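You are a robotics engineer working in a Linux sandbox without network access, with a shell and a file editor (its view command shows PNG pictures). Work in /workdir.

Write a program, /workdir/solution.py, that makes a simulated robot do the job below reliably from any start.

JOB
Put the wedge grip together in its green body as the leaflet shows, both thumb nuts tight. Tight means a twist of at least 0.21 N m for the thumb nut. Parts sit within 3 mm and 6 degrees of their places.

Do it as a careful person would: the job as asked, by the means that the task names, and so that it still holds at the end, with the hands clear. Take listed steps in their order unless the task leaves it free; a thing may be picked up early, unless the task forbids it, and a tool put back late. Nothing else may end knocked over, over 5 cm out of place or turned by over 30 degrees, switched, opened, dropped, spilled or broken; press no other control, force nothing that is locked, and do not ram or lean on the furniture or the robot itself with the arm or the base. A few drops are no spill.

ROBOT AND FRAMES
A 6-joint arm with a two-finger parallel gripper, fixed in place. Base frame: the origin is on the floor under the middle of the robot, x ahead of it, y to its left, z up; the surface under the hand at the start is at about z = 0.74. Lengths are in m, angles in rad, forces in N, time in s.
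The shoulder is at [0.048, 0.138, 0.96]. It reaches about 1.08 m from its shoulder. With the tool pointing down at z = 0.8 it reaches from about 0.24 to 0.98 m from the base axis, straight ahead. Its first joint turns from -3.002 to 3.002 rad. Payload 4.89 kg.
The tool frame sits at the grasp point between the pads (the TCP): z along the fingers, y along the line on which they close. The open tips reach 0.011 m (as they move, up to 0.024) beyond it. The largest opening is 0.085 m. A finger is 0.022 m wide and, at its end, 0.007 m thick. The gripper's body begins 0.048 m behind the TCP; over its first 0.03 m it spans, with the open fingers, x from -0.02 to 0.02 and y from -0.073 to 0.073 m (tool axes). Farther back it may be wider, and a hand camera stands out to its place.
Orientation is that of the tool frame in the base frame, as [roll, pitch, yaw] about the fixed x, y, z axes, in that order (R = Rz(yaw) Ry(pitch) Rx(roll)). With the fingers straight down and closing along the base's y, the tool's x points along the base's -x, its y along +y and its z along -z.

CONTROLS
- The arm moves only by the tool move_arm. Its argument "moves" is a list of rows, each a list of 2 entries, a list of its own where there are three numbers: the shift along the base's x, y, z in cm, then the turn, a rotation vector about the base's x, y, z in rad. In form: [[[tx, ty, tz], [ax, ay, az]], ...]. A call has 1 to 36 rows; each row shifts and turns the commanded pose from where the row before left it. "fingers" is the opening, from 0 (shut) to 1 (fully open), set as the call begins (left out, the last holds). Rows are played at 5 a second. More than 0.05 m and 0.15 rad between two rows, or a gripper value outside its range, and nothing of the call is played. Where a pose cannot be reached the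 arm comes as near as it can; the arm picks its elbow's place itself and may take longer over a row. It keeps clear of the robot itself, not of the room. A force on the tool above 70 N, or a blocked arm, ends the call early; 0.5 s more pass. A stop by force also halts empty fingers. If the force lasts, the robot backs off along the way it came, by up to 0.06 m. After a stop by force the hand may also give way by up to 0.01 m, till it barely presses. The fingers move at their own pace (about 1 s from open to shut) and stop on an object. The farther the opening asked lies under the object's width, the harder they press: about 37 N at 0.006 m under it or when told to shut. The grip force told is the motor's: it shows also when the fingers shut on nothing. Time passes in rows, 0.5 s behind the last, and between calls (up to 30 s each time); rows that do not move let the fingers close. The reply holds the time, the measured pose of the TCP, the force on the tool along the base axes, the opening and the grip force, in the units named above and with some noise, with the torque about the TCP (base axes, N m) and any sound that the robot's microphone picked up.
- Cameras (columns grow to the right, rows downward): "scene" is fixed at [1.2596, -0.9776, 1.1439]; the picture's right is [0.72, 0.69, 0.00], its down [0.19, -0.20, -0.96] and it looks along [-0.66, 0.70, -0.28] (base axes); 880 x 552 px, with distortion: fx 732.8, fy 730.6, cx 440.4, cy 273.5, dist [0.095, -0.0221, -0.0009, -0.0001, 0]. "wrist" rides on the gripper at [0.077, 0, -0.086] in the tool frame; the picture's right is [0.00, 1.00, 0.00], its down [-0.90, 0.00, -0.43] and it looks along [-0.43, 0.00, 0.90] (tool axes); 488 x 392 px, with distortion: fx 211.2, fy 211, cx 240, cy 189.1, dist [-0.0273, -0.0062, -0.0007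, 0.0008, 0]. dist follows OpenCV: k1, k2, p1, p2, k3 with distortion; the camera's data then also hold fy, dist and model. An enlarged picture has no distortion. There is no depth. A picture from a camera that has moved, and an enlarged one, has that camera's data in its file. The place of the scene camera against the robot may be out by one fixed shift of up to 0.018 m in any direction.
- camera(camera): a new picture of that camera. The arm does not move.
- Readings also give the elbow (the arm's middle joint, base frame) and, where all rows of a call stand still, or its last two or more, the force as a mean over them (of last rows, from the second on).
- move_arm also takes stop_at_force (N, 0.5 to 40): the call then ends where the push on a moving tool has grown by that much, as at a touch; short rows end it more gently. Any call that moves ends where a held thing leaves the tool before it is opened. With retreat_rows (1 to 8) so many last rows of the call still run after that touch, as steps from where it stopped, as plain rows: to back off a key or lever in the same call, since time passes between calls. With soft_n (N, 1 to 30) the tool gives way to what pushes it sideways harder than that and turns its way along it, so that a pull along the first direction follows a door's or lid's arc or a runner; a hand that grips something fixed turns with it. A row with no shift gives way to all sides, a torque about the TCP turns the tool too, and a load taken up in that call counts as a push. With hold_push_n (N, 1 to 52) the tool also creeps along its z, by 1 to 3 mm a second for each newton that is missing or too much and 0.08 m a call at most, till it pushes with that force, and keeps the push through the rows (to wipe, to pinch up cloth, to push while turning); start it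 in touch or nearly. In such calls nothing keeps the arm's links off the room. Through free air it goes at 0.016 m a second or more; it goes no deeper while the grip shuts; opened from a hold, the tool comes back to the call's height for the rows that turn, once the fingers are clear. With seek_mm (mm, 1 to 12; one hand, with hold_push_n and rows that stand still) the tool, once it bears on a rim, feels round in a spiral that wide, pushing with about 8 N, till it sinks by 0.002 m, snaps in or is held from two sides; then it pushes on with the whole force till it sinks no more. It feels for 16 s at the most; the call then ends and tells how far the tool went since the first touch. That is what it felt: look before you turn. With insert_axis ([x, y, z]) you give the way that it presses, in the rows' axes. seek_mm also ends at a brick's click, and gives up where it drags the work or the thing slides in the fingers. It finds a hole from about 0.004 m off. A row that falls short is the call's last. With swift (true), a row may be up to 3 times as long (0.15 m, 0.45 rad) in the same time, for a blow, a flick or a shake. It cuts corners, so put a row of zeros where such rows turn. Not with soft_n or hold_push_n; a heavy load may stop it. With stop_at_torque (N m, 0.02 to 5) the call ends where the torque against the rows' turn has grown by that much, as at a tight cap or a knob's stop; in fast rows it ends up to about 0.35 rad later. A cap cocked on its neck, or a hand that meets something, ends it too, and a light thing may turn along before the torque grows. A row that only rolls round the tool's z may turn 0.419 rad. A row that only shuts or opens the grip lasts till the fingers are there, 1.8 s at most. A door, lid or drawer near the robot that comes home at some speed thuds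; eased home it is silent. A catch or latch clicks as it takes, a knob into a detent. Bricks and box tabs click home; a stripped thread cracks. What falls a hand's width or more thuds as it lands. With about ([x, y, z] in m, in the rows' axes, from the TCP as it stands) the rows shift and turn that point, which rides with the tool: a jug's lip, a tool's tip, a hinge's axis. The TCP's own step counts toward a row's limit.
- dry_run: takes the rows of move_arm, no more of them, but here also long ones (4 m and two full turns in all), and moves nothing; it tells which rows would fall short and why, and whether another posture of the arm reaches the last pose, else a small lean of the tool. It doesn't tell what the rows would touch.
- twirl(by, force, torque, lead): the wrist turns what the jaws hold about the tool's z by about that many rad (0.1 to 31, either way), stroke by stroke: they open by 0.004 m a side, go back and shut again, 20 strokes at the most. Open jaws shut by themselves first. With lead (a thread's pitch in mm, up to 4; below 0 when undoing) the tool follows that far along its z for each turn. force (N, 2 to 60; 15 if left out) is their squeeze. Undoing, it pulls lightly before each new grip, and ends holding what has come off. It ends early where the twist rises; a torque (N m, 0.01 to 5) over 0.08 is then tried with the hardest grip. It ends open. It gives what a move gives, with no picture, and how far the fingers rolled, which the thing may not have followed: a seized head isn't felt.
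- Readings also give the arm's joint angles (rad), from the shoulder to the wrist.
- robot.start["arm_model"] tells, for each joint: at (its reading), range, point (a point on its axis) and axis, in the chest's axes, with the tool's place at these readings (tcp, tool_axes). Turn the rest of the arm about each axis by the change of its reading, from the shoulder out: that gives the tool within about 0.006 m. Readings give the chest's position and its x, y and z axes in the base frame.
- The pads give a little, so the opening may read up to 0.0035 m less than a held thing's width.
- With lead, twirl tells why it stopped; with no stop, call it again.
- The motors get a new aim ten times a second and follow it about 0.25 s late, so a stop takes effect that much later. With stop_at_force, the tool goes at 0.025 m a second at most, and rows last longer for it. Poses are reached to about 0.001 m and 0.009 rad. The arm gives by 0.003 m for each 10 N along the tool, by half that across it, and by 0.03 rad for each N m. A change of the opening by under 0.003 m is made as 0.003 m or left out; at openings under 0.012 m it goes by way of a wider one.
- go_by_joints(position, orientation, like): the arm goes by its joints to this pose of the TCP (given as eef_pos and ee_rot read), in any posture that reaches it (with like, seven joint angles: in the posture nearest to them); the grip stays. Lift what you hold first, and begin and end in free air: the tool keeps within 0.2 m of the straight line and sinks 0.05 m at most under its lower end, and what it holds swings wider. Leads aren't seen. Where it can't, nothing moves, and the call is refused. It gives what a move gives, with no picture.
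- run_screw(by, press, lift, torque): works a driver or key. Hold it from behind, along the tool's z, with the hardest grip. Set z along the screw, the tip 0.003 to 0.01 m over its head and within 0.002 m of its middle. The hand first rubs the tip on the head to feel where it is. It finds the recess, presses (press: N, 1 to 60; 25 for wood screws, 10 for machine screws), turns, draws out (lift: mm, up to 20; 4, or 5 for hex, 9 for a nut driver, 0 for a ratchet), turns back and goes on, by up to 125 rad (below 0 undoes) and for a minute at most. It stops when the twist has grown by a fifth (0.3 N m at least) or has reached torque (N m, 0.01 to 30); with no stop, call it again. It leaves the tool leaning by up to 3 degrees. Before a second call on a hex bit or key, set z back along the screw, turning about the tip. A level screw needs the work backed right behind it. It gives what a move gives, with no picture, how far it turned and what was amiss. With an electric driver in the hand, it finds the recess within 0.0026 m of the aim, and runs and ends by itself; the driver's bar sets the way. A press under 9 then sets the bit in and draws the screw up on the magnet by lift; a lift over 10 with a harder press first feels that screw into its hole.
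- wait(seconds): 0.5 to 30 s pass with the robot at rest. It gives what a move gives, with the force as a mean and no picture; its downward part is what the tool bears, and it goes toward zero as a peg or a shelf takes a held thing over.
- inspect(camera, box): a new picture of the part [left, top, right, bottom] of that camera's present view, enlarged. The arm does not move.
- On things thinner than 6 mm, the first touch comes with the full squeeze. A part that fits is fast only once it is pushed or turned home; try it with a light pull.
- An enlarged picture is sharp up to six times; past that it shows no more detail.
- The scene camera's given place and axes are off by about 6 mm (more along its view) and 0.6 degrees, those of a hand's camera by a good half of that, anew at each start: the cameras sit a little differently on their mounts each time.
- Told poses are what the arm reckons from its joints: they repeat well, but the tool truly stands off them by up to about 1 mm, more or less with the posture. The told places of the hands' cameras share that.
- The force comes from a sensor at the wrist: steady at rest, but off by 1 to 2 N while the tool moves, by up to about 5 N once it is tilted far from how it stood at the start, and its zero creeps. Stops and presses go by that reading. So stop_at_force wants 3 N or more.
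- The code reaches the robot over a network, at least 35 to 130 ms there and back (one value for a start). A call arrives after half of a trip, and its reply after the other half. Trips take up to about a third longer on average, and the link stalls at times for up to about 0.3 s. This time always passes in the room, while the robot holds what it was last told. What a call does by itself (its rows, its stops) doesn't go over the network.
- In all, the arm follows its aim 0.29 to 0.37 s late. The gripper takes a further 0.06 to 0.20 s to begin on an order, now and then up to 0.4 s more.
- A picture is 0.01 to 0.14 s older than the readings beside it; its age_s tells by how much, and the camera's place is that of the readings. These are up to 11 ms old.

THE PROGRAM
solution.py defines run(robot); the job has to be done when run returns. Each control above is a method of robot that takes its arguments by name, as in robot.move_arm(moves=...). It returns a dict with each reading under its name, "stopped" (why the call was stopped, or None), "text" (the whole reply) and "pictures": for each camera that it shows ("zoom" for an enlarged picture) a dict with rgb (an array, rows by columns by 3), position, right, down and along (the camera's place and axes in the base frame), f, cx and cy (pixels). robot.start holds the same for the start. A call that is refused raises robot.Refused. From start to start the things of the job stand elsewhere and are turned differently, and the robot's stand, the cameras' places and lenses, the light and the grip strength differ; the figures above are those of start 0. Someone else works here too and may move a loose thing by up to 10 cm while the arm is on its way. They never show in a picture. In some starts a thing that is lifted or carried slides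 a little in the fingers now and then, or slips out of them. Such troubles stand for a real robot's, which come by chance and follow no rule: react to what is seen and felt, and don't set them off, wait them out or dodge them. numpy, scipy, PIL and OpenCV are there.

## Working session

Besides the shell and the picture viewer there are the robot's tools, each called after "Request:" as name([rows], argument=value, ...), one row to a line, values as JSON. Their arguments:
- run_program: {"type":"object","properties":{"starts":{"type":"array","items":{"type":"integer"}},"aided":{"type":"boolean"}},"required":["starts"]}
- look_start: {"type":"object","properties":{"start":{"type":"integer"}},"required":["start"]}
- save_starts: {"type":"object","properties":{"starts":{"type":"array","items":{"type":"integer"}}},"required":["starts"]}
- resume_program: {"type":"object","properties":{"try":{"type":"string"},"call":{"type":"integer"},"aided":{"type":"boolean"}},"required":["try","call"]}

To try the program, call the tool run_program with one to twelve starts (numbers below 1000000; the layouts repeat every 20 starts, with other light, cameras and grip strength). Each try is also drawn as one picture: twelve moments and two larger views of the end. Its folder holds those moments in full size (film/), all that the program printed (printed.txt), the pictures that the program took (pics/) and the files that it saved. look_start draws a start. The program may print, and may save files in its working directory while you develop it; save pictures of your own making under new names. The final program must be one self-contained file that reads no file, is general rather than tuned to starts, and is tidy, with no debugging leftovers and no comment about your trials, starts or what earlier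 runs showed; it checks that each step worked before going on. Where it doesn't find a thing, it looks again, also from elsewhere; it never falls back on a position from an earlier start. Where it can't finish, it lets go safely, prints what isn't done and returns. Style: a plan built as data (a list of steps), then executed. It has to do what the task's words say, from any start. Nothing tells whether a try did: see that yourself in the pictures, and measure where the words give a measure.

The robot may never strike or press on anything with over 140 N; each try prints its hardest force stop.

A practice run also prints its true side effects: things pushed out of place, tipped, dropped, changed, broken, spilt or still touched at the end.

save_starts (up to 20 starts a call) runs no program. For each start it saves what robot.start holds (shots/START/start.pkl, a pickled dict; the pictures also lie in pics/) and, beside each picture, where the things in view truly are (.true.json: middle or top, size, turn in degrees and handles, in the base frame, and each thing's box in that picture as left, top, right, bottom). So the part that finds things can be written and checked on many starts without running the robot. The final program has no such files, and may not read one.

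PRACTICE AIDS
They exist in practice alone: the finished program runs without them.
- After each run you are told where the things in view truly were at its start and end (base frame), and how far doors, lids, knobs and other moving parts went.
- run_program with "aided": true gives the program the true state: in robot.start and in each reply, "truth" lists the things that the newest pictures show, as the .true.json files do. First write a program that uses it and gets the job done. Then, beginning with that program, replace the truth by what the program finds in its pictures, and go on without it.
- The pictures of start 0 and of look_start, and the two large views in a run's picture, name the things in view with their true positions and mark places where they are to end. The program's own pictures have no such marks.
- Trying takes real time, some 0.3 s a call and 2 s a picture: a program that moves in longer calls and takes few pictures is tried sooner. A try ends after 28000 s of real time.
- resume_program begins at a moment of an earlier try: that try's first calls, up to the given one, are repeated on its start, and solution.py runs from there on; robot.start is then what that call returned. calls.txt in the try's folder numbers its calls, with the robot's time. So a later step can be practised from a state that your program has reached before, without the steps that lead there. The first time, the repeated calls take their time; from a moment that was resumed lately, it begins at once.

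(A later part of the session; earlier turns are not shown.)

```bash
cd /workdir && cat src/70_job.py
```

```text
# ---------------------------------------------------------------- doing the work

Step = collections.namedtuple("Step", "name kind seat lead torque")
PITCH = 1.25  # of the studs, in mm
GOES = 16     # how often a step is tried


class Fitter:
    """Takes the parts one by one and puts them in their seats."""

    def __init__(self, robot):
        self.robot, self.arm = robot, Arm(robot)
        self.eyes = Eyes(robot, self.arm)
        self.room = Room(self.arm, self.eyes)
        self.planner = Planner(self.arm, self.room)
        self.held = self.grip = self.held_width = None

    def look_round(self):
        """Finds the body, what stands round it, and the loose parts."""
        for _ in range(3):
            try:
                return self.room.survey(self.room.true_hand_camera())
            except (Trouble, ValueError, self.robot.Refused) as trouble:
                print(f"looking round: {trouble}")
        raise Impasse("the work cannot be made out")

    # ------------------------------------------------------------ taking and letting go

    def holding(self):
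        return self.held is not None and self.arm.width > max(self.held_width - 0.012, 0.003)

    def check_hold(self):
        if not self.holding():
            raise Trouble(f"the {self.held.kind.name} has left the fingers")

    def creep(self, T, force):
        """Goes straight to a pose, stopping at a touch; whether it did."""
        return bool(self.arm.follow(self.arm.line(self.arm.aim, T, 0.004), stop_at_force=force))

    def back_off(self, T, force):
        """Creeps toward a pose, as far as the arm's links have room."""
        arm, things = self.arm, self.room.things(self.held)
        least = min(arm.arm_gap(arm.aim, things), BERTH) - MM
        poses = itertools.takewhile(lambda S: arm.arm_gap(S, things) > least, arm.line(arm.aim, T, 0.004))
        arm.follow(poses, stop_at_force=force)

    def seen_again(self, part, views):
        """Makes sure that a part is still there; else looks for it, and ends this go."""
        if not self.room.examine(part, views):
            self.room.forget(part)
            self.room.search(part.kind, part.middle)
            raise Trouble(f"the {part.kind.name} was not where it had been seen")

    def give_up(self, tool, why):
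        """Ends this go, and marks the tool's pose so that the next go tries another."""
        self.planner.failed.append(tool)
        raise Trouble(why)

    def carry(self, T):
        """Brings the held part to a pose."""
        if not self.room.go(T @ inv(self.grip), self.held, self.grip):
            self.give_up(T @ inv(self.grip), f"there is no clear way for the {self.held.kind.name}")

    def reach_round(self, part, seat, move):
        """Looks at a part from two sides, and brings the open fingers round it; gives the move that was begun."""
        arm, room = self.arm, self.room
        room.stand(part.middle, 0.19, [self.eyes.place("wrist", move.start @ move.grasp.pose @ HOVER)[:3, 3]], but=part)
        views = [room.close_view(part)]
        self.seen_again(part, views)
        for _ in range(3):
            move = self.planner.again(part, seat, move)
            if move is None:
                raise Trouble(f"there is no room to take the {part.kind.name}")
            tool = move.start @ move.grasp.pose
            if len(views) > 1 and alike(tool @ HOVER, arm.aim, 0.01, 0.15):
                break
            arm.fingers(move.opening)
            if not room.go(tool @ HOVER):
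                self.give_up(tool, f"there is no clear way to the {part.kind.name}")
            views.append(room.close_view(part))
            self.seen_again(part, views)
        tool = part.kind.likest(part.T, move.start) @ move.grasp.pose
        arm.fingers(move.opening)
        arm.straight(tool @ HOVER)
        self.creep(tool, 6)
        if distance(arm.T, tool) > 2.5 * MM:
            self.creep(tool @ HOVER, 20)
            self.give_up(tool, f"the fingers did not get round the {part.kind.name}")
        return move

    def take(self, part, move):
        """Grips the part that the fingers are round, and lifts it."""
        arm, tool = self.arm, self.arm.T
        arm.fingers(0)
        self.held, self.held_width = part, arm.width
        self.grip = inv(arm.T) @ part.kind.likest(part.T, move.start)
        self.grip[1, 3] = inv(move.grasp.pose)[1, 3]
        if not -0.0045 < arm.width - move.grasp.width < 0.0025:
            self.let_go(move.opening)
            self.give_up(tool, f"the fingers shut to {self.held_width:.3f} m on the {part.kind.name}")
        caught = self.creep(shifted(arm.aim, LIFT * EZ), 18)
        self.check_hold()
        if caught:
            self.let_go(move.opening)
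            self.give_up(tool, f"the {part.kind.name} does not come up")

    def draw_out(self, part, tool, shift):
        """Lays the shut finger tips on a part that cannot be gripped where it lies, and draws it over the table."""
        arm = self.arm
        arm.fingers(0)
        if not self.room.go(shifted(tool, 0.02 * EZ)):
            raise Trouble(f"there is no clear way to the {part.kind.name}")
        self.creep(shifted(tool, -5 * MM * EZ), 5)
        pressed = shifted(arm.T, -4 * MM * EZ)
        arm.straight(pressed)
        self.creep(shifted(pressed, shift), 15)
        arm.straight(shifted(arm.aim, LIFT * EZ))
        arm.fingers(OPEN)
        self.room.parts.remove(part)
        self.room.search(part.kind, part.middle + shift / 2)

    def let_go(self, opening):
        """Opens the fingers and draws them back from the part."""
        part, self.held = self.held, None
        part.put(self.arm.T @ self.grip)
        self.arm.fingers(opening)
        self.back_off(self.arm.aim @ pose((0, 0, -0.055)), 12)

    # ------------------------------------------------------------ the part in the hand

    def look_at_grip(self):
        """Measures how the held part sits between the fingers; gives the hand camera's view."""
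        part, tool = self.held, self.arm.T
        self.check_hold()
        guess, axes = tool @ self.grip, tool[:3, :3]
        room_round = apply(guess, part.shape.corners)
        room_round = np.vstack([room_round + d for d in 0.012 * np.vstack([np.eye(3), -np.eye(3)])])
        views = [self.eyes.take("wrist", room_round)]
        if self.eyes.scene_true and np.linalg.norm(guess[:3, 3] - self.room.body.middle) < 0.25:
            views.append(self.eyes.take("scene", room_round))
        screens = self.room.screens(part)
        swung = [turned(guess, a * axes[:, 1], apply(tool, (0, 0, 0.018))) for a in np.arange(-5, 6) * 0.09]
        slid = grid(0.014, 0.001)[:, [0, 2, 1]] @ axes.T
        slipped = best_guesses(part.shape, views, swung, slid, MM, 3, screens)
        give, found = [2 * MM, 0.4 * MM, MM, 0.01, 0.05, part.kind.twist], []
        for T, handicap in [(guess, 0)] + [(T, 0.03) for T in slipped]:
            T = fit(part.shape, views, T, narrowing(1.5 * MM), give, screens, axes)
            found.append((support(part.shape, views, T, screens) - handicap, T))
        score, T = max(found, key=lambda item: item[0])
        if score > 0.35:
            self.grip = inv(tool) @ T
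        part.put(tool @ self.grip)
        return views

    def set_down(self, end, opening):
        """Puts the held part down on the table."""
        self.carry(shifted(end, 0.025 * EZ))
        self.look_at_grip()
        tool, things = end @ inv(self.grip), self.room.things(self.held)
        if min(self.arm.hand_gap(tool, self.arm.width, things), self.arm.arm_gap(tool, things)) < 0:
            tool = shifted(self.arm.aim, -0.025 * EZ)
        self.arm.straight(shifted(tool, 0.02 * EZ))
        self.creep(shifted(tool, -0.02 * EZ), 4)
        self.let_go(opening)

    # ------------------------------------------------------------ seating

    def seat_of(self, step):
        """Where a step's part belongs: jaws and pins go by their carrier as it stands."""
        seat = self.room.body.T @ step.seat
        host = self.host_of(step)
        return seat if host is None else host.T @ inv(self.room.body.T @ host.seat) @ seat

    def host_of(self, step):
        """The carrier that a step's part goes into, if it is a jaw or a pin."""
        carriers = [p for p in self.room.parts if p.kind is CARRIER and p.seat is not None and step.kind in (JAW, PIN)]
        return next((p for p in carriers if p.seat[0, 3] * step.seat[0, 3] > 0), None)

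    def line_up(self, step, end, height):
        """Brings the held part to a height over its seat, by what the cameras show of both; gives the seat."""
        arm, room, part = self.arm, self.room, self.held
        for _ in range(4):
            part.put(arm.T @ self.grip)
            wide = room.reckon_body(room.screens(room.body))
            views = self.look_at_grip()
            host = self.host_of(step)
            if host is not None:
                give = level(0.5 * MM, 0.01, 0.2 * MM)
                host.put(fit(host.shape, views + wide, host.T, narrowing(MM), give, room.screens(host)))
            end = part.kind.likest(self.seat_of(step), end)
            if part.kind in (PIN, NUT):
                end = end @ pose(R=rot(rotvec(end[:3, :3].T @ part.T[:3, :3])[2] * EZ))
            tool = shifted(end, min(part.kind.rides, 1.5 * MM) * EZ) @ inv(self.grip)
            cramped = arm.hand_gap(tool, arm.width, room.things(part)) < -1.2 * MM
            if cramped or tool[2, 2] > -0.96 or arm.joints(tool) is None:
                raise Trouble(f"the {part.kind.name} has shifted too far in the fingers")
            above = shifted(end, height * EZ)
            arm.straight(above @ inv(self.grip))
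            if alike(above, part.T, 1.2 * MM, 0.025):
                break
        return end

    def height_over(self, end):
        return (self.arm.T @ self.grip)[2, 3] - end[2, 3]

    def insert(self, step, move):
        """Lowers the held part into its seat, giving way where it catches."""
        arm = self.arm
        end = step.kind.likest(self.seat_of(step), move.end)
        self.carry(shifted(end, (step.lead + 14) * MM * EZ))
        for attempt in range(4):
            end = self.line_up(step, end, (step.lead + 3) * MM)
            start = arm.aim
            for force in (8, 14):
                self.creep(shifted(arm.aim, -(self.height_over(end) + 2 * MM) * EZ), force)
                if force > 8 and attempt and self.holding() and not self.home(step, end):
                    arm.follow([], rest=4, hold_push_n=10, seek_mm=3)
                    arm.aim = arm.T
                self.check_hold()
                if self.home(step, end):
                    return end
            self.creep(shifted(arm.aim, (start[2, 3] - arm.aim[2, 3]) * EZ), 25)
        raise Trouble(f"the {step.kind.name} does not go into its seat")

    def home(self, step, end):
        return self.height_over(end) < 1.3 * MM + step.kind.rides

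    def check_seat(self, step, part):
        """Looks whether a part that was let go sits in its place; if it seems not to, also from other sides."""
        room, eyes, thought = self.room, [], part.T
        for look in range(3):
            if look:
                room.stand(part.middle, 0.2, eyes, but=part)
                room.reckon_body(room.screens(room.body))
            views, screens = [room.close_view(part)], room.screens(part)
            eyes.append(views[0].eye)
            if self.eyes.scene_true:
                views.append(self.eyes.take("scene", block(pose(part.middle), [0.04] * 3)))
            T = fit(part.shape, views, thought, narrowing(2 * MM), loose(2 * MM, 0.03), screens)
            seat = part.kind.likest(room.body.T @ step.seat, T)
            lean = np.arccos(min(abs(T[2, 2]), 1)) if part.kind in (PIN, NUT) else angle_between(T, seat)
            off = np.linalg.norm(apply(T, part.shape.middle) - apply(seat, part.shape.middle))
            part.put(T)
            if support(part.shape, views, T, screens, 0.4 * MM) > 0.45 and off < 2.5 * MM and lean < 0.08:
                part.put(pose((*T[:2, 3], seat[2, 3]), rot(rotvec(T[:3, :3] @ seat[:3, :3].T) * EZ) @ seat[:3, :3]))
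                part.seat = inv(room.body.T) @ seat
                return
        raise Trouble(f"the {part.kind.name} does not sit in its place")

    def screw_down(self, part, end, torque):
        """Turns the nut between the fingers down its stud till the twist tells that it is tight, and draws back."""
        arm, stopped, self.held = self.arm, "", None
        part.put(end)
        for _ in range(6):
            if not stopped:
                arm.read(self.robot.twirl(by=31, lead=PITCH, torque=torque))
                arm.aim, stopped = arm.T, arm.reply["stopped"] or ""
        self.back_off(arm.aim @ HOVER, 12)
        if "twist" not in stopped:
            raise Trouble(f"the {part.kind.name} did not come tight")

    def spare_parts(self, step):
        """The parts to choose from for a step: those on the body, else those that are the right way up, else any."""
        room = self.room
        for searches in itertools.count():
            spare = [p for p in room.parts if p.kind is step.kind and p.seat is None]
            if spare:
                break
            if searches == 3:
                raise Impasse(f"no {step.kind.name} is to be found")
            room.search(step.kind, room.lost.get(step.kind, room.body.middle))
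        in_the_way = [p for p in spare if room.body.gap(p.frame) < 0.015]
        right_way = [p for p in spare if max(p.T[2, :3] @ S @ step.seat[2, :3] for S in p.kind.same) > -0.7]
        return in_the_way or right_way or spare

    def next_move(self, step):
        """The part to take for a step, and the move; first draws a part out where no good grip gets at it."""
        for _ in range(5):
            seat, spare = self.seat_of(step), self.spare_parts(step)
            move, part = min(((self.planner.choose(p, seat), p) for p in spare), key=lambda item: effort(*item))
            if move is not None and move.grasp.cost < WEAK:
                return part, move
            if self.room.confirm(part):
                drag = self.planner.drag(part)
                if drag:
                    self.draw_out(part, *drag)
                elif move := self.planner.choose(part, seat):
                    return part, move
                else:
                    self.room.forget(part)
        raise Trouble(f"there is no room to take a {step.kind.name}")

    def fit_part(self, step):
        """One go at a step: as many regrasps as the part needs, then into its seat."""
        for _ in range(5):
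            seat = self.seat_of(step)
            for part in self.spare_parts(step):
                if not step.torque and alike(part.kind.likest(part.T, seat), seat, 1.5 * MM, 0.05):
                    return self.check_seat(step, part)
            part, move = self.next_move(step)
            move = self.reach_round(part, seat, move)
            if step.torque and move.seats and distance(part.T, seat) < part.kind.rides - 2.5 * MM:
                self.screw_down(part, seat, step.torque)
                return self.check_seat(step, part)
            self.take(part, move)
            if not move.seats:
                self.set_down(move.end, move.release)
                continue
            end = self.insert(step, move)
            if step.torque:
                self.screw_down(part, end, step.torque)
            else:
                self.let_go(move.release)
            return self.check_seat(step, part)
        raise Trouble(f"the {step.kind.name} could not be brought into the right grip")

    def recover(self):
        """After a trouble: puts down what is held, or looks for what has fallen."""
        arm, part = self.arm, self.held
        arm.follow([], rest=3)
        if self.holding():
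            self.back_off(shifted(arm.aim, 0.02 * EZ), 18)
            flat, spot = part.kind.levelled((arm.T @ self.grip)[:3, :3]), self.planner.free_spot(part)
            ends = [part.kind.resting(rot(k * np.pi / 4 * EZ) @ flat, spot) for k in range(8)]
            self.set_down(self.planner.easiest(part, ends, Grasp(inv(self.grip), arm.width, 0))[1], arm.width + 0.014)
        else:
            self.held = None
            self.room.parts.remove(part)
            self.back_off(shifted(arm.aim, LIFT * EZ), 10)
            arm.fingers(OPEN)
            self.room.search(part.kind, arm.T[:3, 3])

    def do(self, step):
        """Does a step, with further goes after a trouble; whether it is done."""
        self.room.due = step
        for _ in range(GOES):
            try:
                if self.held is not None:
                    self.recover()
                self.fit_part(step)
                return True
            except (Trouble, ValueError, self.robot.Refused) as trouble:
                print(f"{step.name}: {trouble}")
        return False

    def stand_clear(self):
        """Lowers what is still held till it rests and lets go of it, then lifts the hand away."""
        if self.holding():
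            self.creep(shifted(self.arm.aim, (self.arm.table - self.arm.aim[2, 3]) * EZ), 4)
            self.let_go(self.arm.width + 0.01)
        self.back_off(shifted(self.arm.aim, 0.08 * EZ), 12)
```

```bash
cd /workdir && cat src/20_models.py src/25_kinds.py src/40_arm.py
```

```text
# ---------------------------------------------------------------- the things of the job, in mm
# The body's frame: on the table under its middle, x along it, y toward its back wall, z up.

FLOOR, SLIDE, WALL, BOSS, STUD = 16, 20, 40, 51, 69
AXIS_Y, PIN_X, STUD_X = -10.55, 32, 78
BOARD, SOCKETS = 8, [(-60, 90), (0, 90)]


def body_shape():
    hulls = [box(-100, 100, -55.5, 55.5, 2, FLOOR, 1, 1),
             box(-100, 100, 41.5, 55.5, FLOOR, WALL, 2),
             box(-15.6, 15.6, -55.5, 19.1, FLOOR, SLIDE, 1.2)]
    for side in np.array([(1, 1), (-1, 1)]):
        hulls += [prism(side * [(34.9, -55.5), (100, -55.5), (100, 41.5), (59.8, 41.5)], FLOOR, WALL, 2),
                  prism(side * rectangle(64, 96, AXIS_Y - 20, AXIS_Y + 20), WALL, BOSS, 1),
                  prism(side * circle(STUD_X, AXIS_Y, 4, 16), BOSS, STUD, 1)]
    return Shape(hulls)


def carrier_shape():
    rim = [(-15.9, -30), (6.4, -30), (21.5, 30), (-15.9, 30), (-15.9, 8.2), (-9.5, 11.9), (-9.5, -11.9), (-15.9, -8.2)]
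    pieces = [[(-9.5, -30), rim[1], rim[2], (-9.5, 30)],
              [rim[3], rim[4], rim[5], (-9.5, 30)],
              [rim[6], rim[7], rim[0], (-9.5, -30)]]
    return Shape([prism(piece, -17, 17) for piece in pieces], outline_edges(rim, -17, 17),
                 outline_edges(circle(0, 0, 5.4), -17, 17, hole=True), step=0.8 * MM)


def jaw_shape():
    tongue = [(-2, -6.3), (6.4, -11.45), (6.4, 11.45), (-2, 6.3)]
    return Shape([box(-9.2, 0, -20, 20, -19.5, 19.5, 1, 1), prism(tongue, -19.5, 19.5, 1.2, 1.2)], step=0.8 * MM)


def plate_shape():
    holes = [edge for x, r in ((0, 6), (STUD_X - PIN_X, 4.65))
             for edge in outline_edges(circle(x, 0, r), -2.5, 2.5, hole=True)]
    return Shape([box(-8, 62, -22, 22, -2.5, 2.5)], holes=holes, step=0.8 * MM)


def nut_shape():
    return Shape([prism(circle(0, 0, 15, 12), -1.5, 10.5), prism(circle(0, 0, 9, 12), -10.5, -1.5)],
                 holes=outline_edges(circle(0, 0, 4.3), -10.5, 10.5, hole=True), step=0.6 * MM)


def leaflet_shape():
    sheet = box(-210, 210, 0, 3, 0, 299).at(pose((0, -0.0963, 0.0053), rot(-np.radians(30) * EX)))
    return Shape([sheet, box(-210, 210, -96, 96, 0, 4)], sheet.edges(), step=3 * MM)


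def pin_board_shape():
    rails = [box(x - 4, x + 4, -109, 20, BOARD, BOARD + 10) for x in (-71, -29)]
    sockets = [prism(circle(x, y, 13, 16), BOARD, BOARD + 20) for x, y in SOCKETS]
    return Shape([box(-95, 95, -120, 120, 0, BOARD)] + rails + sockets, step=2 * MM)


BODY, LEAFLET, PIN_BOARD = body_shape(), leaflet_shape(), pin_board_shape()
JAW_BOARD = Shape([box(-95, 95, -125, 125, 0, BOARD)], step=1.5 * MM)
TUB = Shape([box(-105, 105, -145, 145, 0, 80)], step=3 * MM)
RACK = box(-75, -25, -109, 20, 0, BOARD + 10)
WASHING = Shape([prism(rectangle(-105, 105, -145, 145), 80, 155, 40)], step=4 * MM)

OPEN = 0.0853


def tip(width):
    """How far the finger tips reach beyond the TCP at this opening."""
    return np.sqrt(0.0575 ** 2 - (0.037 - (OPEN - width) / 2) ** 2) - 0.0332


# ---------------------------------------------------------------- the kinds of part, and how they may be held

Grasp = collections.namedtuple("Grasp", "pose width cost")


def grasps(point, ahead, across, width, cost=0.0):
    """The two grasps, in a part's frame, with the middle of the finger tips at a point; in mm."""
    tcp = np.array(point) * MM - tip(width * MM) * ahead
    return [Grasp(pose(tcp, np.c_[cross(y, ahead), y, ahead]), width * MM, cost) for y in (across, -across)]


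class Kind:
    """A kind of loose part.

    turns, flip: so many turns about z, and a half turn about this axis, leave it the same;
    ups: the directions that may point up while it rests, of which the first few are usual;
    tint: its colour, by brightness and by red and blue against green, all beside the table's;
    holds: the grasps with which it can be seated;
    pinches: other ways to take it, as the line of closing and the box between two faces, in mm;
    twist: how far it may turn about the tool's axis as the fingers shut;
    rides: how far over its seat it may still be when it is let go or screwed down.
    """

    def __init__(self, name, count, shape, turns, flip, ups, usual, tint, holds, pinches, twist=0.03, rides=0.0):
        self.name, self.count, self.shape, self.ups, self.usual = name, count, shape, ups, usual
        self.tint, self.holds, self.pinches, self.twist, self.rides = tint, holds, pinches, twist, rides
        self.spins = max(turns // 2, 1)
        self.same = [rot(2 * np.pi * k / turns * EZ) for k in range(turns)]
        if flip is not None:
            self.same += [R @ rot(np.pi * flip) for R in self.same]

    def resting(self, R, spot):
        """The pose, turned by R, with the middle over a spot and the lowest corner at its height."""
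        middle = R @ self.shape.middle
        return pose(spot - [middle[0], middle[1], (self.shape.corners @ R[2]).min()], R)

    def levelled(self, R):
        """The nearest turn to R with which the part rests on a face."""
        up = max((R @ S @ up for S in self.same for up in self.ups), key=lambda up: up[2])
        return Rotation.align_vectors([EZ], [up])[0].as_matrix() @ R

    def lies(self, up):
        """The turns about the vertical that look different with this side up."""
        R = Rotation.align_vectors([EZ], [up])[0].as_matrix()
        span = 2 * np.pi / sum(np.allclose(S @ up, up) for S in self.same)
        count = int(span * self.shape.radius / 0.009) + 1
        return [rot(yaw * EZ) @ R for yaw in np.linspace(0, span, count, endpoint=False)]

    def likest(self, T, other):
        """Of the poses that look the same as T, the one nearest to the other."""
        return min((T @ pose(R=S) for S in self.same), key=lambda same: angle_between(same, other))

    def regrasps(self, T, seat):
        """For a part at T: how many regrasps it takes till it stands as in its seat, the sides up that
        are one regrasp nearer to that, and the side that is up now."""
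        ups = np.unique(np.round([S @ up for S in self.same for up in self.ups], 6), axis=0)
        level = np.abs(ups @ np.transpose([S @ across for S in self.same for across, _ in self.pinches])) < 0.26
        linked = (level @ level.T) & (ups @ ups.T > -0.3)
        counts = np.where(np.max([ups @ S @ seat[2, :3] for S in self.same], 0) > 0.99, 0, 9)
        for _ in range(3):
            counts = np.minimum(counts, np.where(linked, counts + 1, 9).min(1))
        now = np.argmax(ups @ T[2, :3])
        return counts[now], ups[counts == counts[now] - 1], ups[now]

    def pinch_grasps(self):
        """Grasps from all round each pinch, the dearer the less the pads cover and the more off its middle."""
        found = []
        for across, bounds in self.pinches:
            bounds = np.reshape(bounds, (3, 2))
            middle, width = bounds.mean(1), np.ptp(bounds, axis=1) @ across
            face = np.array(list(itertools.product(*([m] if a else np.arange(b[0] + 0.5, b[1])
                                                     for m, a, b in zip(middle, across, bounds)))))
            angles = np.arange(24) * np.pi / 12
            for angle, depth, aside in itertools.product(angles, range(-14, 15, 2), (0, -5, 5, -10, 10)):
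                ahead = rot(angle * across) @ np.roll(across, 1)
                side = cross(across, ahead)
                point = middle + depth * ahead + aside * side
                behind = (point - face) @ ahead
                under = face[(behind > 0) & (behind < 36) & (np.abs((face - point) @ side) < 11)]
                if len(under) >= 45 and behind.max() < 45:
                    cost = 80 / len(under) + np.linalg.norm(under.mean(0) - middle) / 30
                    found += grasps(point, ahead, across, width, cost)
        return found

    @functools.lru_cache(None)
    def skew_grasps(self, up):
        """Grasps from all round with this side up, also by edges, wherever the pads would bear against each other."""
        R = Rotation.align_vectors([EZ], [up])[0].as_matrix()
        low, high = self.shape.corners.min(0), self.shape.corners.max(0)
        lines = [np.arange(a + 0.1 * MM, b, 1.5 * MM) for a, b in zip(low, high)]
        cells = np.stack(np.meshgrid(*lines), -1).reshape(-1, 3)
        depth = np.min([h.gap(cells) for h in self.shape.hulls], 0)
        centre = cells[depth < 0].mean(0)
        skin = (np.vstack([cells[(depth < 0) & (depth > -1.5 * MM)], self.shape.points]) - centre) / MM
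        found = []
        for heading, tilt in itertools.product(np.radians(np.arange(0, 360, 7.5)), np.radians((0, 15, 27, 35, 41, 47))):
            axes = R.T @ rot(heading * EZ) @ rot((np.pi - tilt) * EY)
            side, across, ahead = (skin @ axes).T
            for aside, reach in itertools.product((0, -4, 4, -8, 8), ahead.min() + np.arange(7, 32, 2)):
                inside = np.minimum(11 - np.abs(side - aside), reach - ahead)
                sure, most = inside > 1.2, inside > -1.2
                if sure.sum() < 30 or np.ptp(across[most]) - np.ptp(across[sure]) > 1.2:
                    continue
                ends = across[sure].min(), across[sure].max()
                a, b = (np.c_[side, ahead][sure & (np.abs(across - end) < 0.6)] for end in ends)
                skew = np.linalg.norm(np.max([a.min(0) - b.max(0), b.min(0) - a.max(0), (0, 0)], 0)) / np.ptp(ends)
                bearing = min(np.ptp(pad, axis=0).sum() for pad in (a, b))
                lever = abs((a.mean(0) + b.mean(0)) / 2 @ (-np.cos(tilt), np.sin(tilt)))
                if skew < 0.25 and bearing > 3 and np.ptp(ends) < 75:
                    point = centre / MM + axes @ (aside, np.mean(ends), reach)
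                    cost = 0.4 + 2 * skew + (3 + lever) / (bearing + 3)
                    found += grasps(point, axes[:, 2], axes[:, 1], np.ptp(ends), cost)
        return found


def carrier_holds():
    """Across the wedge with one pad flat on it, clear of the groove's mouth; from either face."""
    normal = unit(np.array([60, -15.1, 0]))
    edge = np.array([-15.9, 11.5, 0])
    width = (np.array([6.4, -30, 0]) - edge) @ normal
    middle = edge + width / 2 * normal - 11 * cross(EZ, normal)
    return [g for up in (EZ, -EZ) for g in grasps(middle + 8.5 * up, -up, normal, width)]


def grey_tint(light, red, blue):
    return (np.abs(red - 0.04) < 0.14) & (np.abs(blue) < 0.17) & (light > 0.55)


PUSHER = Kind(
    "pusher block", count=1, shape=Shape([box(-53, 53, -10.5, 10.5, -17, 17, 1, 1)], step=MM),
    turns=2, flip=EX, ups=[EZ, EY, EX], usual=2,
    tint=lambda light, red, blue: (red > 0.3) & (blue > -0.7),
    holds=[g for x in (0, -12, 12) for g in grasps((x, 0, 8.5), -EZ, EY, 21, abs(x) / 20)],
    pinches=[(across, (-20, 20, -10.5, 10.5, -17, 17)) for across in (EY, EZ)])
CARRIER = Kind(
    "jaw carrier", count=2, shape=carrier_shape(),
    turns=1, flip=None, ups=[EZ, -EZ, EX, unit(np.array([-60, 15.1, 0])), -EY, EY], usual=2,
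    tint=grey_tint, holds=carrier_holds(),
    pinches=[(EY, (-15.9, 6.4, -30, 30, -17, 17)), (EZ, (-9.5, 12, -15, 25, -17, 17))], twist=0.2)
JAW = Kind(
    "toothed jaw", count=2, shape=jaw_shape(),
    turns=1, flip=EX, ups=[EZ, EX, -EX, EY], usual=3,
    tint=lambda light, red, blue: (np.abs(red - 0.04) < 0.2) & (np.abs(blue - 0.04) < 0.2) & (light < 0.7),
    holds=[g for x in (-4.6, -0.6, -8.6) for g in grasps((x, 0, 12.2), -EZ, EY, 40, abs(x + 4.6) / 20)]
    + grasps((-1.4, 0, 12.2), -EZ, EX, 15.6, 0.3),
    pinches=[(EY, (-9.2, 0, -20, 20, -19.5, 19.5)), (EZ, (-9.2, 6.4, -12, 12, -19.5, 19.5)),
             (EX, (-9.2, 6.4, -11, 11, -19.5, 19.5))], rides=0.002)
PIN = Kind(
    "guide pin", count=2, shape=Shape([prism(circle(0, 0, 5, 24), -25, 25, 1.15, 1.15)], step=0.6 * MM),
    turns=24, flip=EX, ups=[EZ, EX], usual=1,
    tint=grey_tint, holds=grasps((4, 0, 11), -EZ, EY, 10),
    pinches=[(EY, (-4, 4, -5, 5, -25, 25))], rides=0.002)
PLATE = Kind(
    "keeper plate", count=2, shape=plate_shape(),
    turns=1, flip=EX, ups=[EZ], usual=1,
    tint=lambda light, red, blue: (red < -0.1) & (blue > 0.12),
    holds=[g for x in (27, 17, 37) for g in grasps((x, 0, -1.7), -EZ, EY, 44, abs(x - 27) / 20)],
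    pinches=[(across, (-8, 62, -22, 22, -2.5, 2.5)) for across in (EY, EX, EZ)], rides=0.0015)
NUT = Kind(
    "thumb nut", count=2, shape=nut_shape(),
    turns=12, flip=None, ups=[EZ, -EZ, EX, unit(np.array([9, 0, 5.8]))], usual=1,
    tint=lambda light, red, blue: (blue < -0.6) | (light > 1.7) & (red < 0.1),
    holds=grasps((0, 0, -1.5), -EZ, EY, 29),
    pinches=[(EY, (-6, 6, -14.5, 14.5, -1.5, 10.5)), (EZ, (-7, 7, -7, 7, -10.5, 10.5))], twist=0.1, rides=0.009)
KINDS = [PLATE, NUT, PIN, PUSHER, JAW, CARRIER]


# ---------------------------------------------------------------- the arm, the hand and the room round them

UPPER, FORE, WRIST, TOOL = 0.425, 0.392, 0.1, 0.242
SHOULDER_SIDE, ELBOW_SIDE, WRIST_SIDE = 0.138, 0.007, 0.134
HOUSING = Hull([(x, y, z) for x, z in circle(0, 0, 0.063, 16) for y in (0, 0.222)]
               + [(x, y, 0.13) for x, y in circle(0, SHOULDER_SIDE, 0.052, 16)])


class Trouble(Exception):
    """A step did not work, and may be tried again."""


class Impasse(Exception):
    """The job cannot go on."""


@functools.lru_cache(None)
def hand_boxes(half_mm):
    """The hand as boxes in the tool's frame (low and high corner), and all their corners."""
    h, t = half_mm, tip(2 * half_mm * MM) / MM
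    finger = [(-11, 11, h, h + 7.5, t - 38, t), (-8, 8, h + 7.5, h + 14, t - 38, t - 3),
              (-14, 14, h + 7.5, h + 22, t - 46, t - 26), (-20, 20, h + 3, h + 34, t - 64, t - 38),
              (-20, 20, 20, max(h + 34, 62), -100, t - 64)]
    rest = [(-20, 20, -40, 40, -78, -48), (-44, 44, -44, 44, -145, -72), (-60, -28, -19, 19, -120, -69),
            (40, 100, -23, 23, -125, -77)]
    rows = finger + [(x0, x1, -y1, -y0, z0, z1) for x0, x1, y0, y1, z0, z1 in finger] + rest
    boxes = np.array(rows, float).reshape(-1, 3, 2) * MM
    return boxes, np.array([corner for b in boxes for corner in itertools.product(*b)])


def hand_hulls(T, width):
    """The parts of the hand that stand in the pictures, a little larger than they are."""
    boxes, _ = hand_boxes(round(width / 2 / MM, 1))
    grown = boxes[:-1] + np.array([-0.6, 0.6]) * MM
    return [Hull(list(itertools.product(*b))).at(T) for b in grown]


class Thing:
    """A shape at a pose, and the berth to give it beyond its faces; a soft one may be brushed at need."""

    def __init__(self, shape, T, berth=0.0, soft=False):
        self.shape, self.berth, self.least = shape, berth, 2 * MM if soft else -np.inf
        self.put(T)

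    def put(self, T):
        self.T, self.hulls = pose(T[:3, 3], rot(rotvec(T[:3, :3]))), self.shape.at(T)
        self.middle, self.frame = apply(T, self.shape.middle), apply(T, self.shape.frame)

    def gap(self, points, radii=0.0):
        return max(min((h.gap(points) - radii).min() for h in self.hulls) - self.berth, self.least)


class Arm:
    """Kinematics, clearance and motion."""

    def __init__(self, robot):
        self.robot, model = robot, robot.start["arm_model"]
        self.foot = np.array(robot.start["chest position"]) + model["point"][0]
        self.ranges = np.delete(model["range"], 2, 0) + [0.06, -0.06]
        self.table = 0.74
        self.read(robot.start)
        self.aim = self.T

    def read(self, reply):
        self.T = pose(reply["eef_pos"], Rotation.from_euler("xyz", reply["ee_rot"]).as_matrix())
        self.width, self.force = reply["gripper_width"], np.array(reply["ft_force"])
        self.reply = reply

    def joints(self, T):
        """The joint angles for a pose with the elbow up; None where it is out of reach."""
        x, z = T[:3, 0], T[:3, 2]
        centre = T[:3, 3] - TOOL * z - self.foot
        if np.hypot(*centre[:2]) < 0.3:
            return None
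        q1 = np.arctan2(centre[1], centre[0]) - np.arcsin(WRIST_SIDE / np.hypot(*centre[:2]))
        out, side = np.array([(np.cos(q1), np.sin(q1), 0), (-np.sin(q1), np.cos(q1), 0)])
        link = unit(cross(z, side))
        w = centre - WRIST * link
        bend = ((w @ out) ** 2 + w[2] ** 2 - UPPER ** 2 - FORE ** 2) / (2 * UPPER * FORE)
        if abs(bend) > 0.96 or abs(z @ side) > 0.92:
            return None
        q3 = np.arccos(bend)
        q2 = np.arctan2(w @ out, w[2]) - np.arctan2(FORE * np.sin(q3), UPPER + FORE * bend)
        q = np.array([q1, q2, q3, q2 + q3 + np.arctan2(link[2], link @ out), np.arccos(z @ side),
                      np.arctan2(cross(x, link) @ z, -link @ x)])
        return q if np.all((q > self.ranges[:, 0]) & (q < self.ranges[:, 1])) else None

    def frame(self, q):
        """At these joint angles: the tool's pose, and balls that fill the links, with their radii."""
        out, side = np.array([(np.cos(q[0]), np.sin(q[0]), 0), (-np.sin(q[0]), np.cos(q[0]), 0)])
        leans = q[1], q[1] + q[2], q[1] + q[2] - q[3] + np.pi / 2
        upper, fore, link = (np.sin(a) * out + np.cos(a) * EZ for a in leans)
        z = np.cos(q[4]) * side + np.sin(q[4]) * cross(side, link)
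        x = -np.cos(q[5]) * link - np.sin(q[5]) * cross(z, link)
        shoulder, elbow = self.foot + SHOULDER_SIDE * side, self.foot + ELBOW_SIDE * side + UPPER * upper
        first = elbow + FORE * fore
        second = first + (WRIST_SIDE - ELBOW_SIDE) * side
        centre = second + WRIST * link
        rods = [(shoulder, shoulder + UPPER * upper, 0.0505, 30),
                (shoulder + 0.41 * upper + 0.014 * side, elbow, 0.081, 7),
                (elbow, first + 0.04 * fore, 0.042, 18),
                (first, second, 0.056, 7),
                (second, centre, 0.056, 6),
                (centre - 0.02 * z, centre + 0.1 * z, 0.045, 6)]
        balls = np.vstack([a + np.outer(np.arange(n) / (n - 1), b - a) for a, b, _, n in rods])
        radii = np.concatenate([[r] * n for _, _, r, n in rods])
        return pose(centre + TOOL * z, np.c_[x, cross(z, x), z]), balls, radii

    def hand_gap(self, T, width, things):
        """The least room between the hand and the table or these things."""
        boxes, corners = hand_boxes(round(width / 2 / MM, 1))
        corners = apply(T, corners)
        gap = corners[:, 2].min() - self.table
        for thing in things:
            if np.linalg.norm(thing.middle - T[:3, 3] + 0.06 * T[:3, 2]) < thing.shape.radius + 0.15:
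                local = ((thing.frame - T[:3, 3]) @ T[:3, :3])[:, None]
                beyond = np.maximum(np.maximum(boxes[..., 0] - local, local - boxes[..., 1]), 0)
                apart = np.sqrt(np.sum(beyond * beyond, 2).min()) - thing.berth
                gap = min(gap, max(apart, thing.least), thing.gap(corners))
        return gap

    def arm_gap(self, T, things):
        """The least room between the links and the table or these things; negative if out of reach."""
        q = self.joints(T)
        if q is None:
            return -1.0
        _, balls, radii = self.frame(q)
        lowest = (balls[:, 2] - radii).min()
        return min([lowest - self.table] + [t.gap(balls, radii) for t in things if t.frame[:, 2].max() > lowest - 0.05])

    def shoulder_gap(self, T, thing):
        """The room between a thing and the shoulder's housing, at this pose or as it swings round to it."""
        q = self.joints(T)
        if thing is None or q is None:
            return np.inf
        return min(HOUSING.gap((thing.frame - self.foot) @ rot((q[0] + before) * EZ) @ rot(lean * EY)).min()
                   for before, lean in ((0, q[1]), (0.2, 0), (0.4, 0)))

    def load_gap(self, load, things):
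        """The least room between a carried thing and the table or these things."""
        near = [t for t in things if np.linalg.norm(t.middle - load.middle) < t.shape.radius + load.shape.radius + 0.04]
        return min([load.frame[:, 2].min() - self.table]
                   + [min(t.gap(load.frame), max(load.gap(t.frame) - t.berth, t.least)) for t in near])

    def line(self, A, B, step=0.02):
        """Poses from A straight to B."""
        count = max(1, int(np.ceil(max(distance(A, B) / step, angle_between(A, B) / 0.12))))
        way = rotvec(B[:3, :3] @ A[:3, :3].T)
        return [pose(A[:3, 3] + s * (B[:3, 3] - A[:3, 3]), rot(s * way) @ A[:3, :3])
                for s in np.arange(1, count + 1) / count]

    def arc(self, A, B, lift):
        """Poses from A to B by evenly turning joints, with the upper arm lifted by so much on the way."""
        qa, qb = self.joints(A), self.joints(B)

        def poses(count):
            return [self.frame(qa + s * (qb - qa) + np.sin(np.pi * s) * lift * np.array([0, -1, 0, -1, 0, 0]))[0]
                    for s in np.arange(count + 1) / count]

        if qa is None or qb is None:
            return self.line(A, B, 0.014)
        rough = poses(12)
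        longest = max(max(distance(P, Q) / 0.014, angle_between(P, Q) / 0.045) for P, Q in zip(rough, rough[1:]))
        return poses(int(12 * longest) + 1)[1:]

    def follow(self, poses, rest=1, **options):
        """Plays these poses as rows; tells why it was stopped, if it was."""
        rows, before = [], self.aim
        for T in poses:
            rows.append([list((T[:3, 3] - before[:3, 3]) * 100), list(rotvec(T[:3, :3] @ before[:3, :3].T))])
            before = T
        rows += [[[0, 0, 0], [0, 0, 0]]] * rest
        for first in range(0, len(rows), 36):
            self.read(self.robot.move_arm(moves=rows[first:first + 36], **options))
            if self.reply["stopped"]:
                break
        strayed = not alike(self.T, before, 6 * MM, 0.05)
        if self.reply["stopped"] or strayed:
            self.aim = self.T
            return self.reply["stopped"] or "fell short"
        shift, turn = self.T[:3, 3] - before[:3, 3], rotvec(self.T[:3, :3] @ before[:3, :3].T)
        self.aim = shifted(turned(before, 0.35 * turn, before[:3, 3]), 0.35 * shift)
        return None

    def fingers(self, width):
        if abs(width - self.width) > MM:
            rows = 3 + int(abs(width - self.width) / OPEN * 5)
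            self.follow([], rest=rows, fingers=float(np.clip(width / OPEN, 0, 1)))

    def straight(self, T):
        return self.follow(self.line(self.aim, T))

    def route(self, goal, things, width, load=None, floor=0.0):
        """The lowest way to the goal that keeps clear of things, as the legs up, across and down; or None.

        load: the shape that is carried, and its pose in the tool's frame; floor: the least height
        at which the tool goes across, unless the goal is near.
        """
        def room(T):
            gap = self.hand_gap(T, width, things)
            return gap if load is None else min(gap, self.load_gap(Thing(load[0], T @ load[1]), things))

        def clear(T):
            return self.arm_gap(T, things) > links and \
                room(T) > min([0.012] + [gap - MM + 0.2 * distance(T, end) for end, gap in ends])

        def above(T, z, back):
            """Over T at that height, or back along the tool; drawn in toward the robot where the reach calls for it."""
            way, inward = T[:3, 2] / min(T[2, 2], -0.5) if back else EZ, unit((self.foot - T[:3, 3]) * [1, 1, 0])
            spots = (shifted(T, max(z - T[2, 3], 0) * (way + slope * inward)) for slope in (0, 0.3, 0.7, 1.5))
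            return next((S for S in spots if self.joints(S) is not None), T)

        start = self.aim
        ends = [(start, room(start)), (goal, room(goal))]
        links = min([0.012] + [self.arm_gap(end, things) - 2 * MM for end in (start, goal)])
        near = alike(start, goal, 0.05, 0.3)
        low = max(min(start[2, 3], goal[2, 3]), 0 if near else floor)
        rises, lifts = (0, 0.02, 0.04, 0.06, 0.09, 0.12, 0.16, 0.22, 0.3), (0, 0.1, 0.25, 0.45)
        ways = itertools.product(rises, lifts, (0, 1), (0, 1))
        for rise, lift, *back in sorted(ways, key=np.array([1, 0.6, 0.1, 0.1]).dot):
            first, last = above(start, low + rise, back[0]), above(goal, low + rise, back[1])
            legs = [self.line(start, first, 0.014), self.arc(first, last, lift), self.line(last, goal, 0.014)]
            if all(clear(T) for skip in (5, 1) for leg in legs for T in leg[::skip]):
                return legs
        return None

    def travel(self, legs, stride):
        """Goes along a route, by so many of its poses in each row."""
        return self.follow([T for leg in legs for T in leg[::-stride][::-1]])
```

```bash
cd /workdir && cat src/60_grasp.py
```

```text
# ---------------------------------------------------------------- choosing grasps

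HOVER = pose((0, 0, -0.06))  # from where the tool comes in to a grasp
LIFT = 0.04                  # how far a part is raised before it is carried
BERTH = 2 * MM               # the least room round the arm's links
WEAK = 1.6                   # the cost from which a grasp is too poor to trust

# A grasp on a part at start, with the openings before it and after it, that brings the part to end: its seat or not.
Move = collections.namedtuple("Move", "cost start grasp opening end release seats")


def effort(move, part):
    """What it takes to bring a part to its seat, beginning with this move; parts without one come last, by lot."""
    if move is None:
        return 100 + np.random.random()
    return move.cost + (0 if move.seats else 2 + 4 * np.linalg.norm(part.middle - move.end[:3, 3]))


class Planner:
    """Chooses how to take a part: straight to its seat if it can be, else to a free spot to take it anew."""

    def __init__(self, arm, room):
        self.arm, self.room, self.failed = arm, room, []

    def strain(self, part, T, grasp, widest=0.007):
        """The cost of having the hand round a part that is at T, and the opening to use; no room costs infinity."""
        tool, things = T @ grasp.pose, self.room.things(part)
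        q = self.arm.joints(tool) if tool[2, 2] < -0.3 else None
        if q is None or self.arm.arm_gap(tool, things) < BERTH:
            return np.inf, None
        links = min(self.arm.arm_gap(S, things) for S in (tool, tool @ HOVER, shifted(tool, LIFT * EZ)))
        if links <= 0:
            return np.inf, None
        shut = min(self.arm.hand_gap(S, grasp.width, things) for S in (tool, shifted(tool, LIFT * EZ)))
        cost = 0.5 * (1 + tool[2, 2]) + 20 * max(0.03 - links, 0) + 200 * max(0.005 - links, 0)
        cost += max(abs(q[5]) - 2.6, 0) + 0.02 * abs(q[5])
        cost += self.room.brush(tool) + sum(alike(tool, S, 0.012, 0.2) for S in self.failed)
        best = np.inf, None
        for spare in (widest, 0.004, 0.0025) if shut > 0.3 * MM else ():
            opening = min(grasp.width + 2 * spare, OPEN)
            gap = min(shut, self.arm.hand_gap(tool, opening, things), self.arm.hand_gap(tool @ HOVER, opening, things))
            tight = 100 * (widest - spare) + 300 * max(0.003 - gap, 0)
            if (gap > 0.3 * MM and cost + tight < best[0]
                    and self.arm.hand_gap(tool, opening, [Thing(part.shape, T)]) > 0):
                best = cost + tight, opening
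        return best

    def easiest(self, part, poses, grasp, widest=0.007):
        """Of these poses of the part: the least strain, the pose that has it, and the opening."""
        tried = [(*self.strain(part, T, grasp, widest), T) for T in poses]
        cost, opening, T = min(tried, key=lambda item: item[0])
        return cost, T, opening

    def direct(self, part, T, seat):
        """The best move that takes the part from T into its seat; None if there is none."""
        moves, same = [], [pose(R=S) for S in part.kind.same]
        for grasp in part.kind.holds:
            first, start, opening = self.easiest(part, [T @ S for S in same], grasp)
            if first < np.inf:
                second, end, release = self.easiest(part, [seat @ S for S in same], grasp, 0.004)
                moves.append(Move(grasp.cost + first + second, start, grasp, opening, end, release, True))
        return min((move for move in moves if move.cost < np.inf), key=lambda move: move.cost, default=None)

    def free_spot(self, part):
        """The spot before the body that has most room round it and is easy to reach."""
        things = [t for t in self.room.things(part) if t not in self.room.boards.values()]
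        spots = [(x, y, 0) for x in (-0.08, -0.04, 0, 0.04, 0.08) for y in (-0.13, -0.16, -0.2)]

        def merit(spot):
            over = self.room.eyes.station(spot, 0.15, np.arctan2(spot[1], spot[0]) + np.pi, 0.5)
            edges = min([t.gap(spot[None] + 4 * MM * EZ) for t in self.room.boards.values()] + [0.06])
            return (min(min(t.gap(spot[None] + 0.02 * EZ) for t in things), 0.09) + edges
                    + 2 * min(self.arm.arm_gap(shifted(over, 0.03 * unit(spot * [1, 1, 0])), things), 0.03)
                    - 0.05 * np.linalg.norm(spot[:2]))
        return max(apply(self.room.body.T, spots), key=merit)

    def picks(self, kind, T, choices, ups):
        """The grasps that might take a part from T and lay it down with one of these sides up, the likeliest first."""
        options, poses = [], np.reshape([grasp.pose for grasp in choices], (-1, 4, 4))
        for S in [S for S in kind.same if S[2, 2] > 0][:kind.spins]:
            start = T @ pose(R=S)
            tools = start @ poses
            for up in ups:
                there = up @ S @ poses[:, :3, :3]
                fair = ((np.maximum(tools[:, 2, 2], there[:, 2]) < -0.4)
                        & (np.abs(tools[:, 2, 1]) < 0.45) & (np.abs(there[:, 1]) < 0.3))
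                laid = kind.resting(Rotation.align_vectors([EZ], [S.T @ up])[0].as_matrix(), self.arm.table * EZ)
                options += [(choices[i].cost + 0.5 * (2 + tools[i, 2, 2] + there[i, 2]), start, choices[i], laid)
                            for i in np.nonzero(fair)[0]]
        for least, start, grasp, laid in sorted(options, key=lambda option: option[0]):
            if min(self.arm.hand_gap(S @ grasp.pose, grasp.width, []) for S in (start, laid)) > 0.3 * MM:
                yield least, start, grasp, laid[:3, :3]

    def onward(self, part, T, seat):
        """The strain of taking a part anew from T, on its way to the seat."""
        count, nearer, _ = part.kind.regrasps(T, seat)
        if count == 0:
            move = self.direct(part, T, seat)
            return 4 if move is None else move.cost
        picks = self.picks(part.kind, T, part.kind.pinch_grasps, nearer)
        strains = (self.strain(part, start, grasp)[0] for _, start, grasp, _ in picks)
        return next((strain for strain in strains if strain < 1.5), 3)

    def carry_over(self, part, seat, choices, ups, spot):
        """The best move, by one of these grasps, that lays the part at a spot with one of these sides up; or None."""
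        best, ends, heading = Move(np.inf, *[None] * 6), {}, np.arctan2(spot[1], spot[0])
        for least, start, grasp, R in self.picks(part.kind, part.T, choices, ups):
            if least > best.cost - 0.15:
                break
            first, opening = self.strain(part, start, grasp)
            if grasp.cost + first < best.cost - 0.2:
                if R.tobytes() not in ends:
                    poses = [part.kind.resting(rot((heading + k * np.pi / 4) * EZ) @ R, spot) for k in range(8)]
                    as_now = np.array([alike(part.kind.likest(T, part.T), part.T, 0.03, 0.3) for T in poses])
                    later = np.array([self.onward(part, T, seat) for T in poses]) + 5 * as_now
                    ends[R.tobytes()] = list(zip(poses, later - later.min()))
                for end, later in ends[R.tobytes()]:
                    second, release = self.strain(part, end, grasp)
                    if grasp.cost + first + second + later < best.cost:
                        best = Move(grasp.cost + first + second + later, start, grasp, opening, end, release, False)
        return best if best.cost < np.inf else None

    def choose(self, part, seat):
        """The next move for a part that is to end in this seat; None if it cannot be taken."""
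        kind, move = part.kind, self.direct(part, part.T, seat)
        least = np.inf if move is None else move.cost
        if least < 2.5:
            return move
        _, nearer, up = kind.regrasps(part.T, seat)
        spot = self.free_spot(part)
        turning = next(self.picks(kind, part.T, kind.pinch_grasps, nearer), [0])[0]
        delay = max(1.2, 2 * turning - 0.6) if np.linalg.norm(part.middle[:2] - spot[:2]) > 0.04 else 4
        for skew, ups, handicap in ((False, nearer, 0.5), (False, [up], delay), (True, [up], delay)):
            if least > handicap + 1:
                choices = kind.skew_grasps(tuple(up)) if skew else kind.pinch_grasps
                other = self.carry_over(part, seat, choices, ups, spot)
                if other is not None and other.cost + handicap < least:
                    move, least = other, other.cost + handicap
        return move

    def drag(self, part):
        """Where to lay the shut finger tips on a part to draw it toward the free spot, and the shift; or None."""
        arm, things = self.arm, self.room.things(part)
        heights = part.shape.corners @ part.kind.levelled(part.T[:3, :3])[2]
        top = apply(part.T, part.shape.corners[heights > heights.max() - 0.1 * MM])
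        heading, options = np.arctan2(*(part.middle - arm.foot)[1::-1]), []

        def room(tool):
            return min(arm.arm_gap(tool, things), arm.hand_gap(tool, 0, things), 0.008)

        for swing, tilt, side in itertools.product((0, -0.25, 0.25, -0.5, 0.5), (0.3, 0.5, 0.6, 0.7), (1, -1)):
            R = rot((heading + swing) * EZ) @ rot((np.pi - tilt) * EY) @ np.diag((side, side, 1))
            for corner, share in itertools.product(top[::len(top) // 8 + 1], (0.15, 0.3, 0.45)):
                tool = pose(top.mean(0) + share * (corner - top.mean(0)) - R @ (side * 0.011, 0, tip(0)), R)
                options.append((room(tool) - 0.004 * share, tool))
        tool = max(options, key=lambda option: option[0])[1]
        way = unit((self.free_spot(part) - part.middle) * [1, 1, 0])
        for length, angle in itertools.product((0.05, 0.025), (0, 0.3, -0.3, 0.6, -0.6, 1, -1)):
            shifts = np.outer((0.25, 0.5, 0.75, 1), length * rot(angle * EZ) @ way)
            loads = [Thing(part.shape, shifted(part.T, shift + 3 * MM * EZ)) for shift in shifts]
            if (min(room(shifted(tool, shift)) for shift in (0, *shifts)) > BERTH
                    and min(arm.load_gap(load, things) for load in loads) > -MM):
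                return tool, shifts[-1]
        return None

    def again(self, part, seat, move):
        """The same move for a part that has been seen more exactly, or another if that one won't do."""
        start = part.kind.likest(part.T, move.start)
        cost, opening = self.strain(part, start, move.grasp)
        if cost < move.cost + 0.3 and angle_between(start, move.start) < 0.35:
            return move._replace(start=start, opening=opening)
        return self.choose(part, seat)

## 03:00 UTC
Hooked build: 20/20 unaided (starts 120-139). Source tidied (<=120 cols); unscrew replaced by screwing on in place; forearm model lengthened; back_off guards retreats.
Next: hook-free batches on fresh start numbers (>=200).
```

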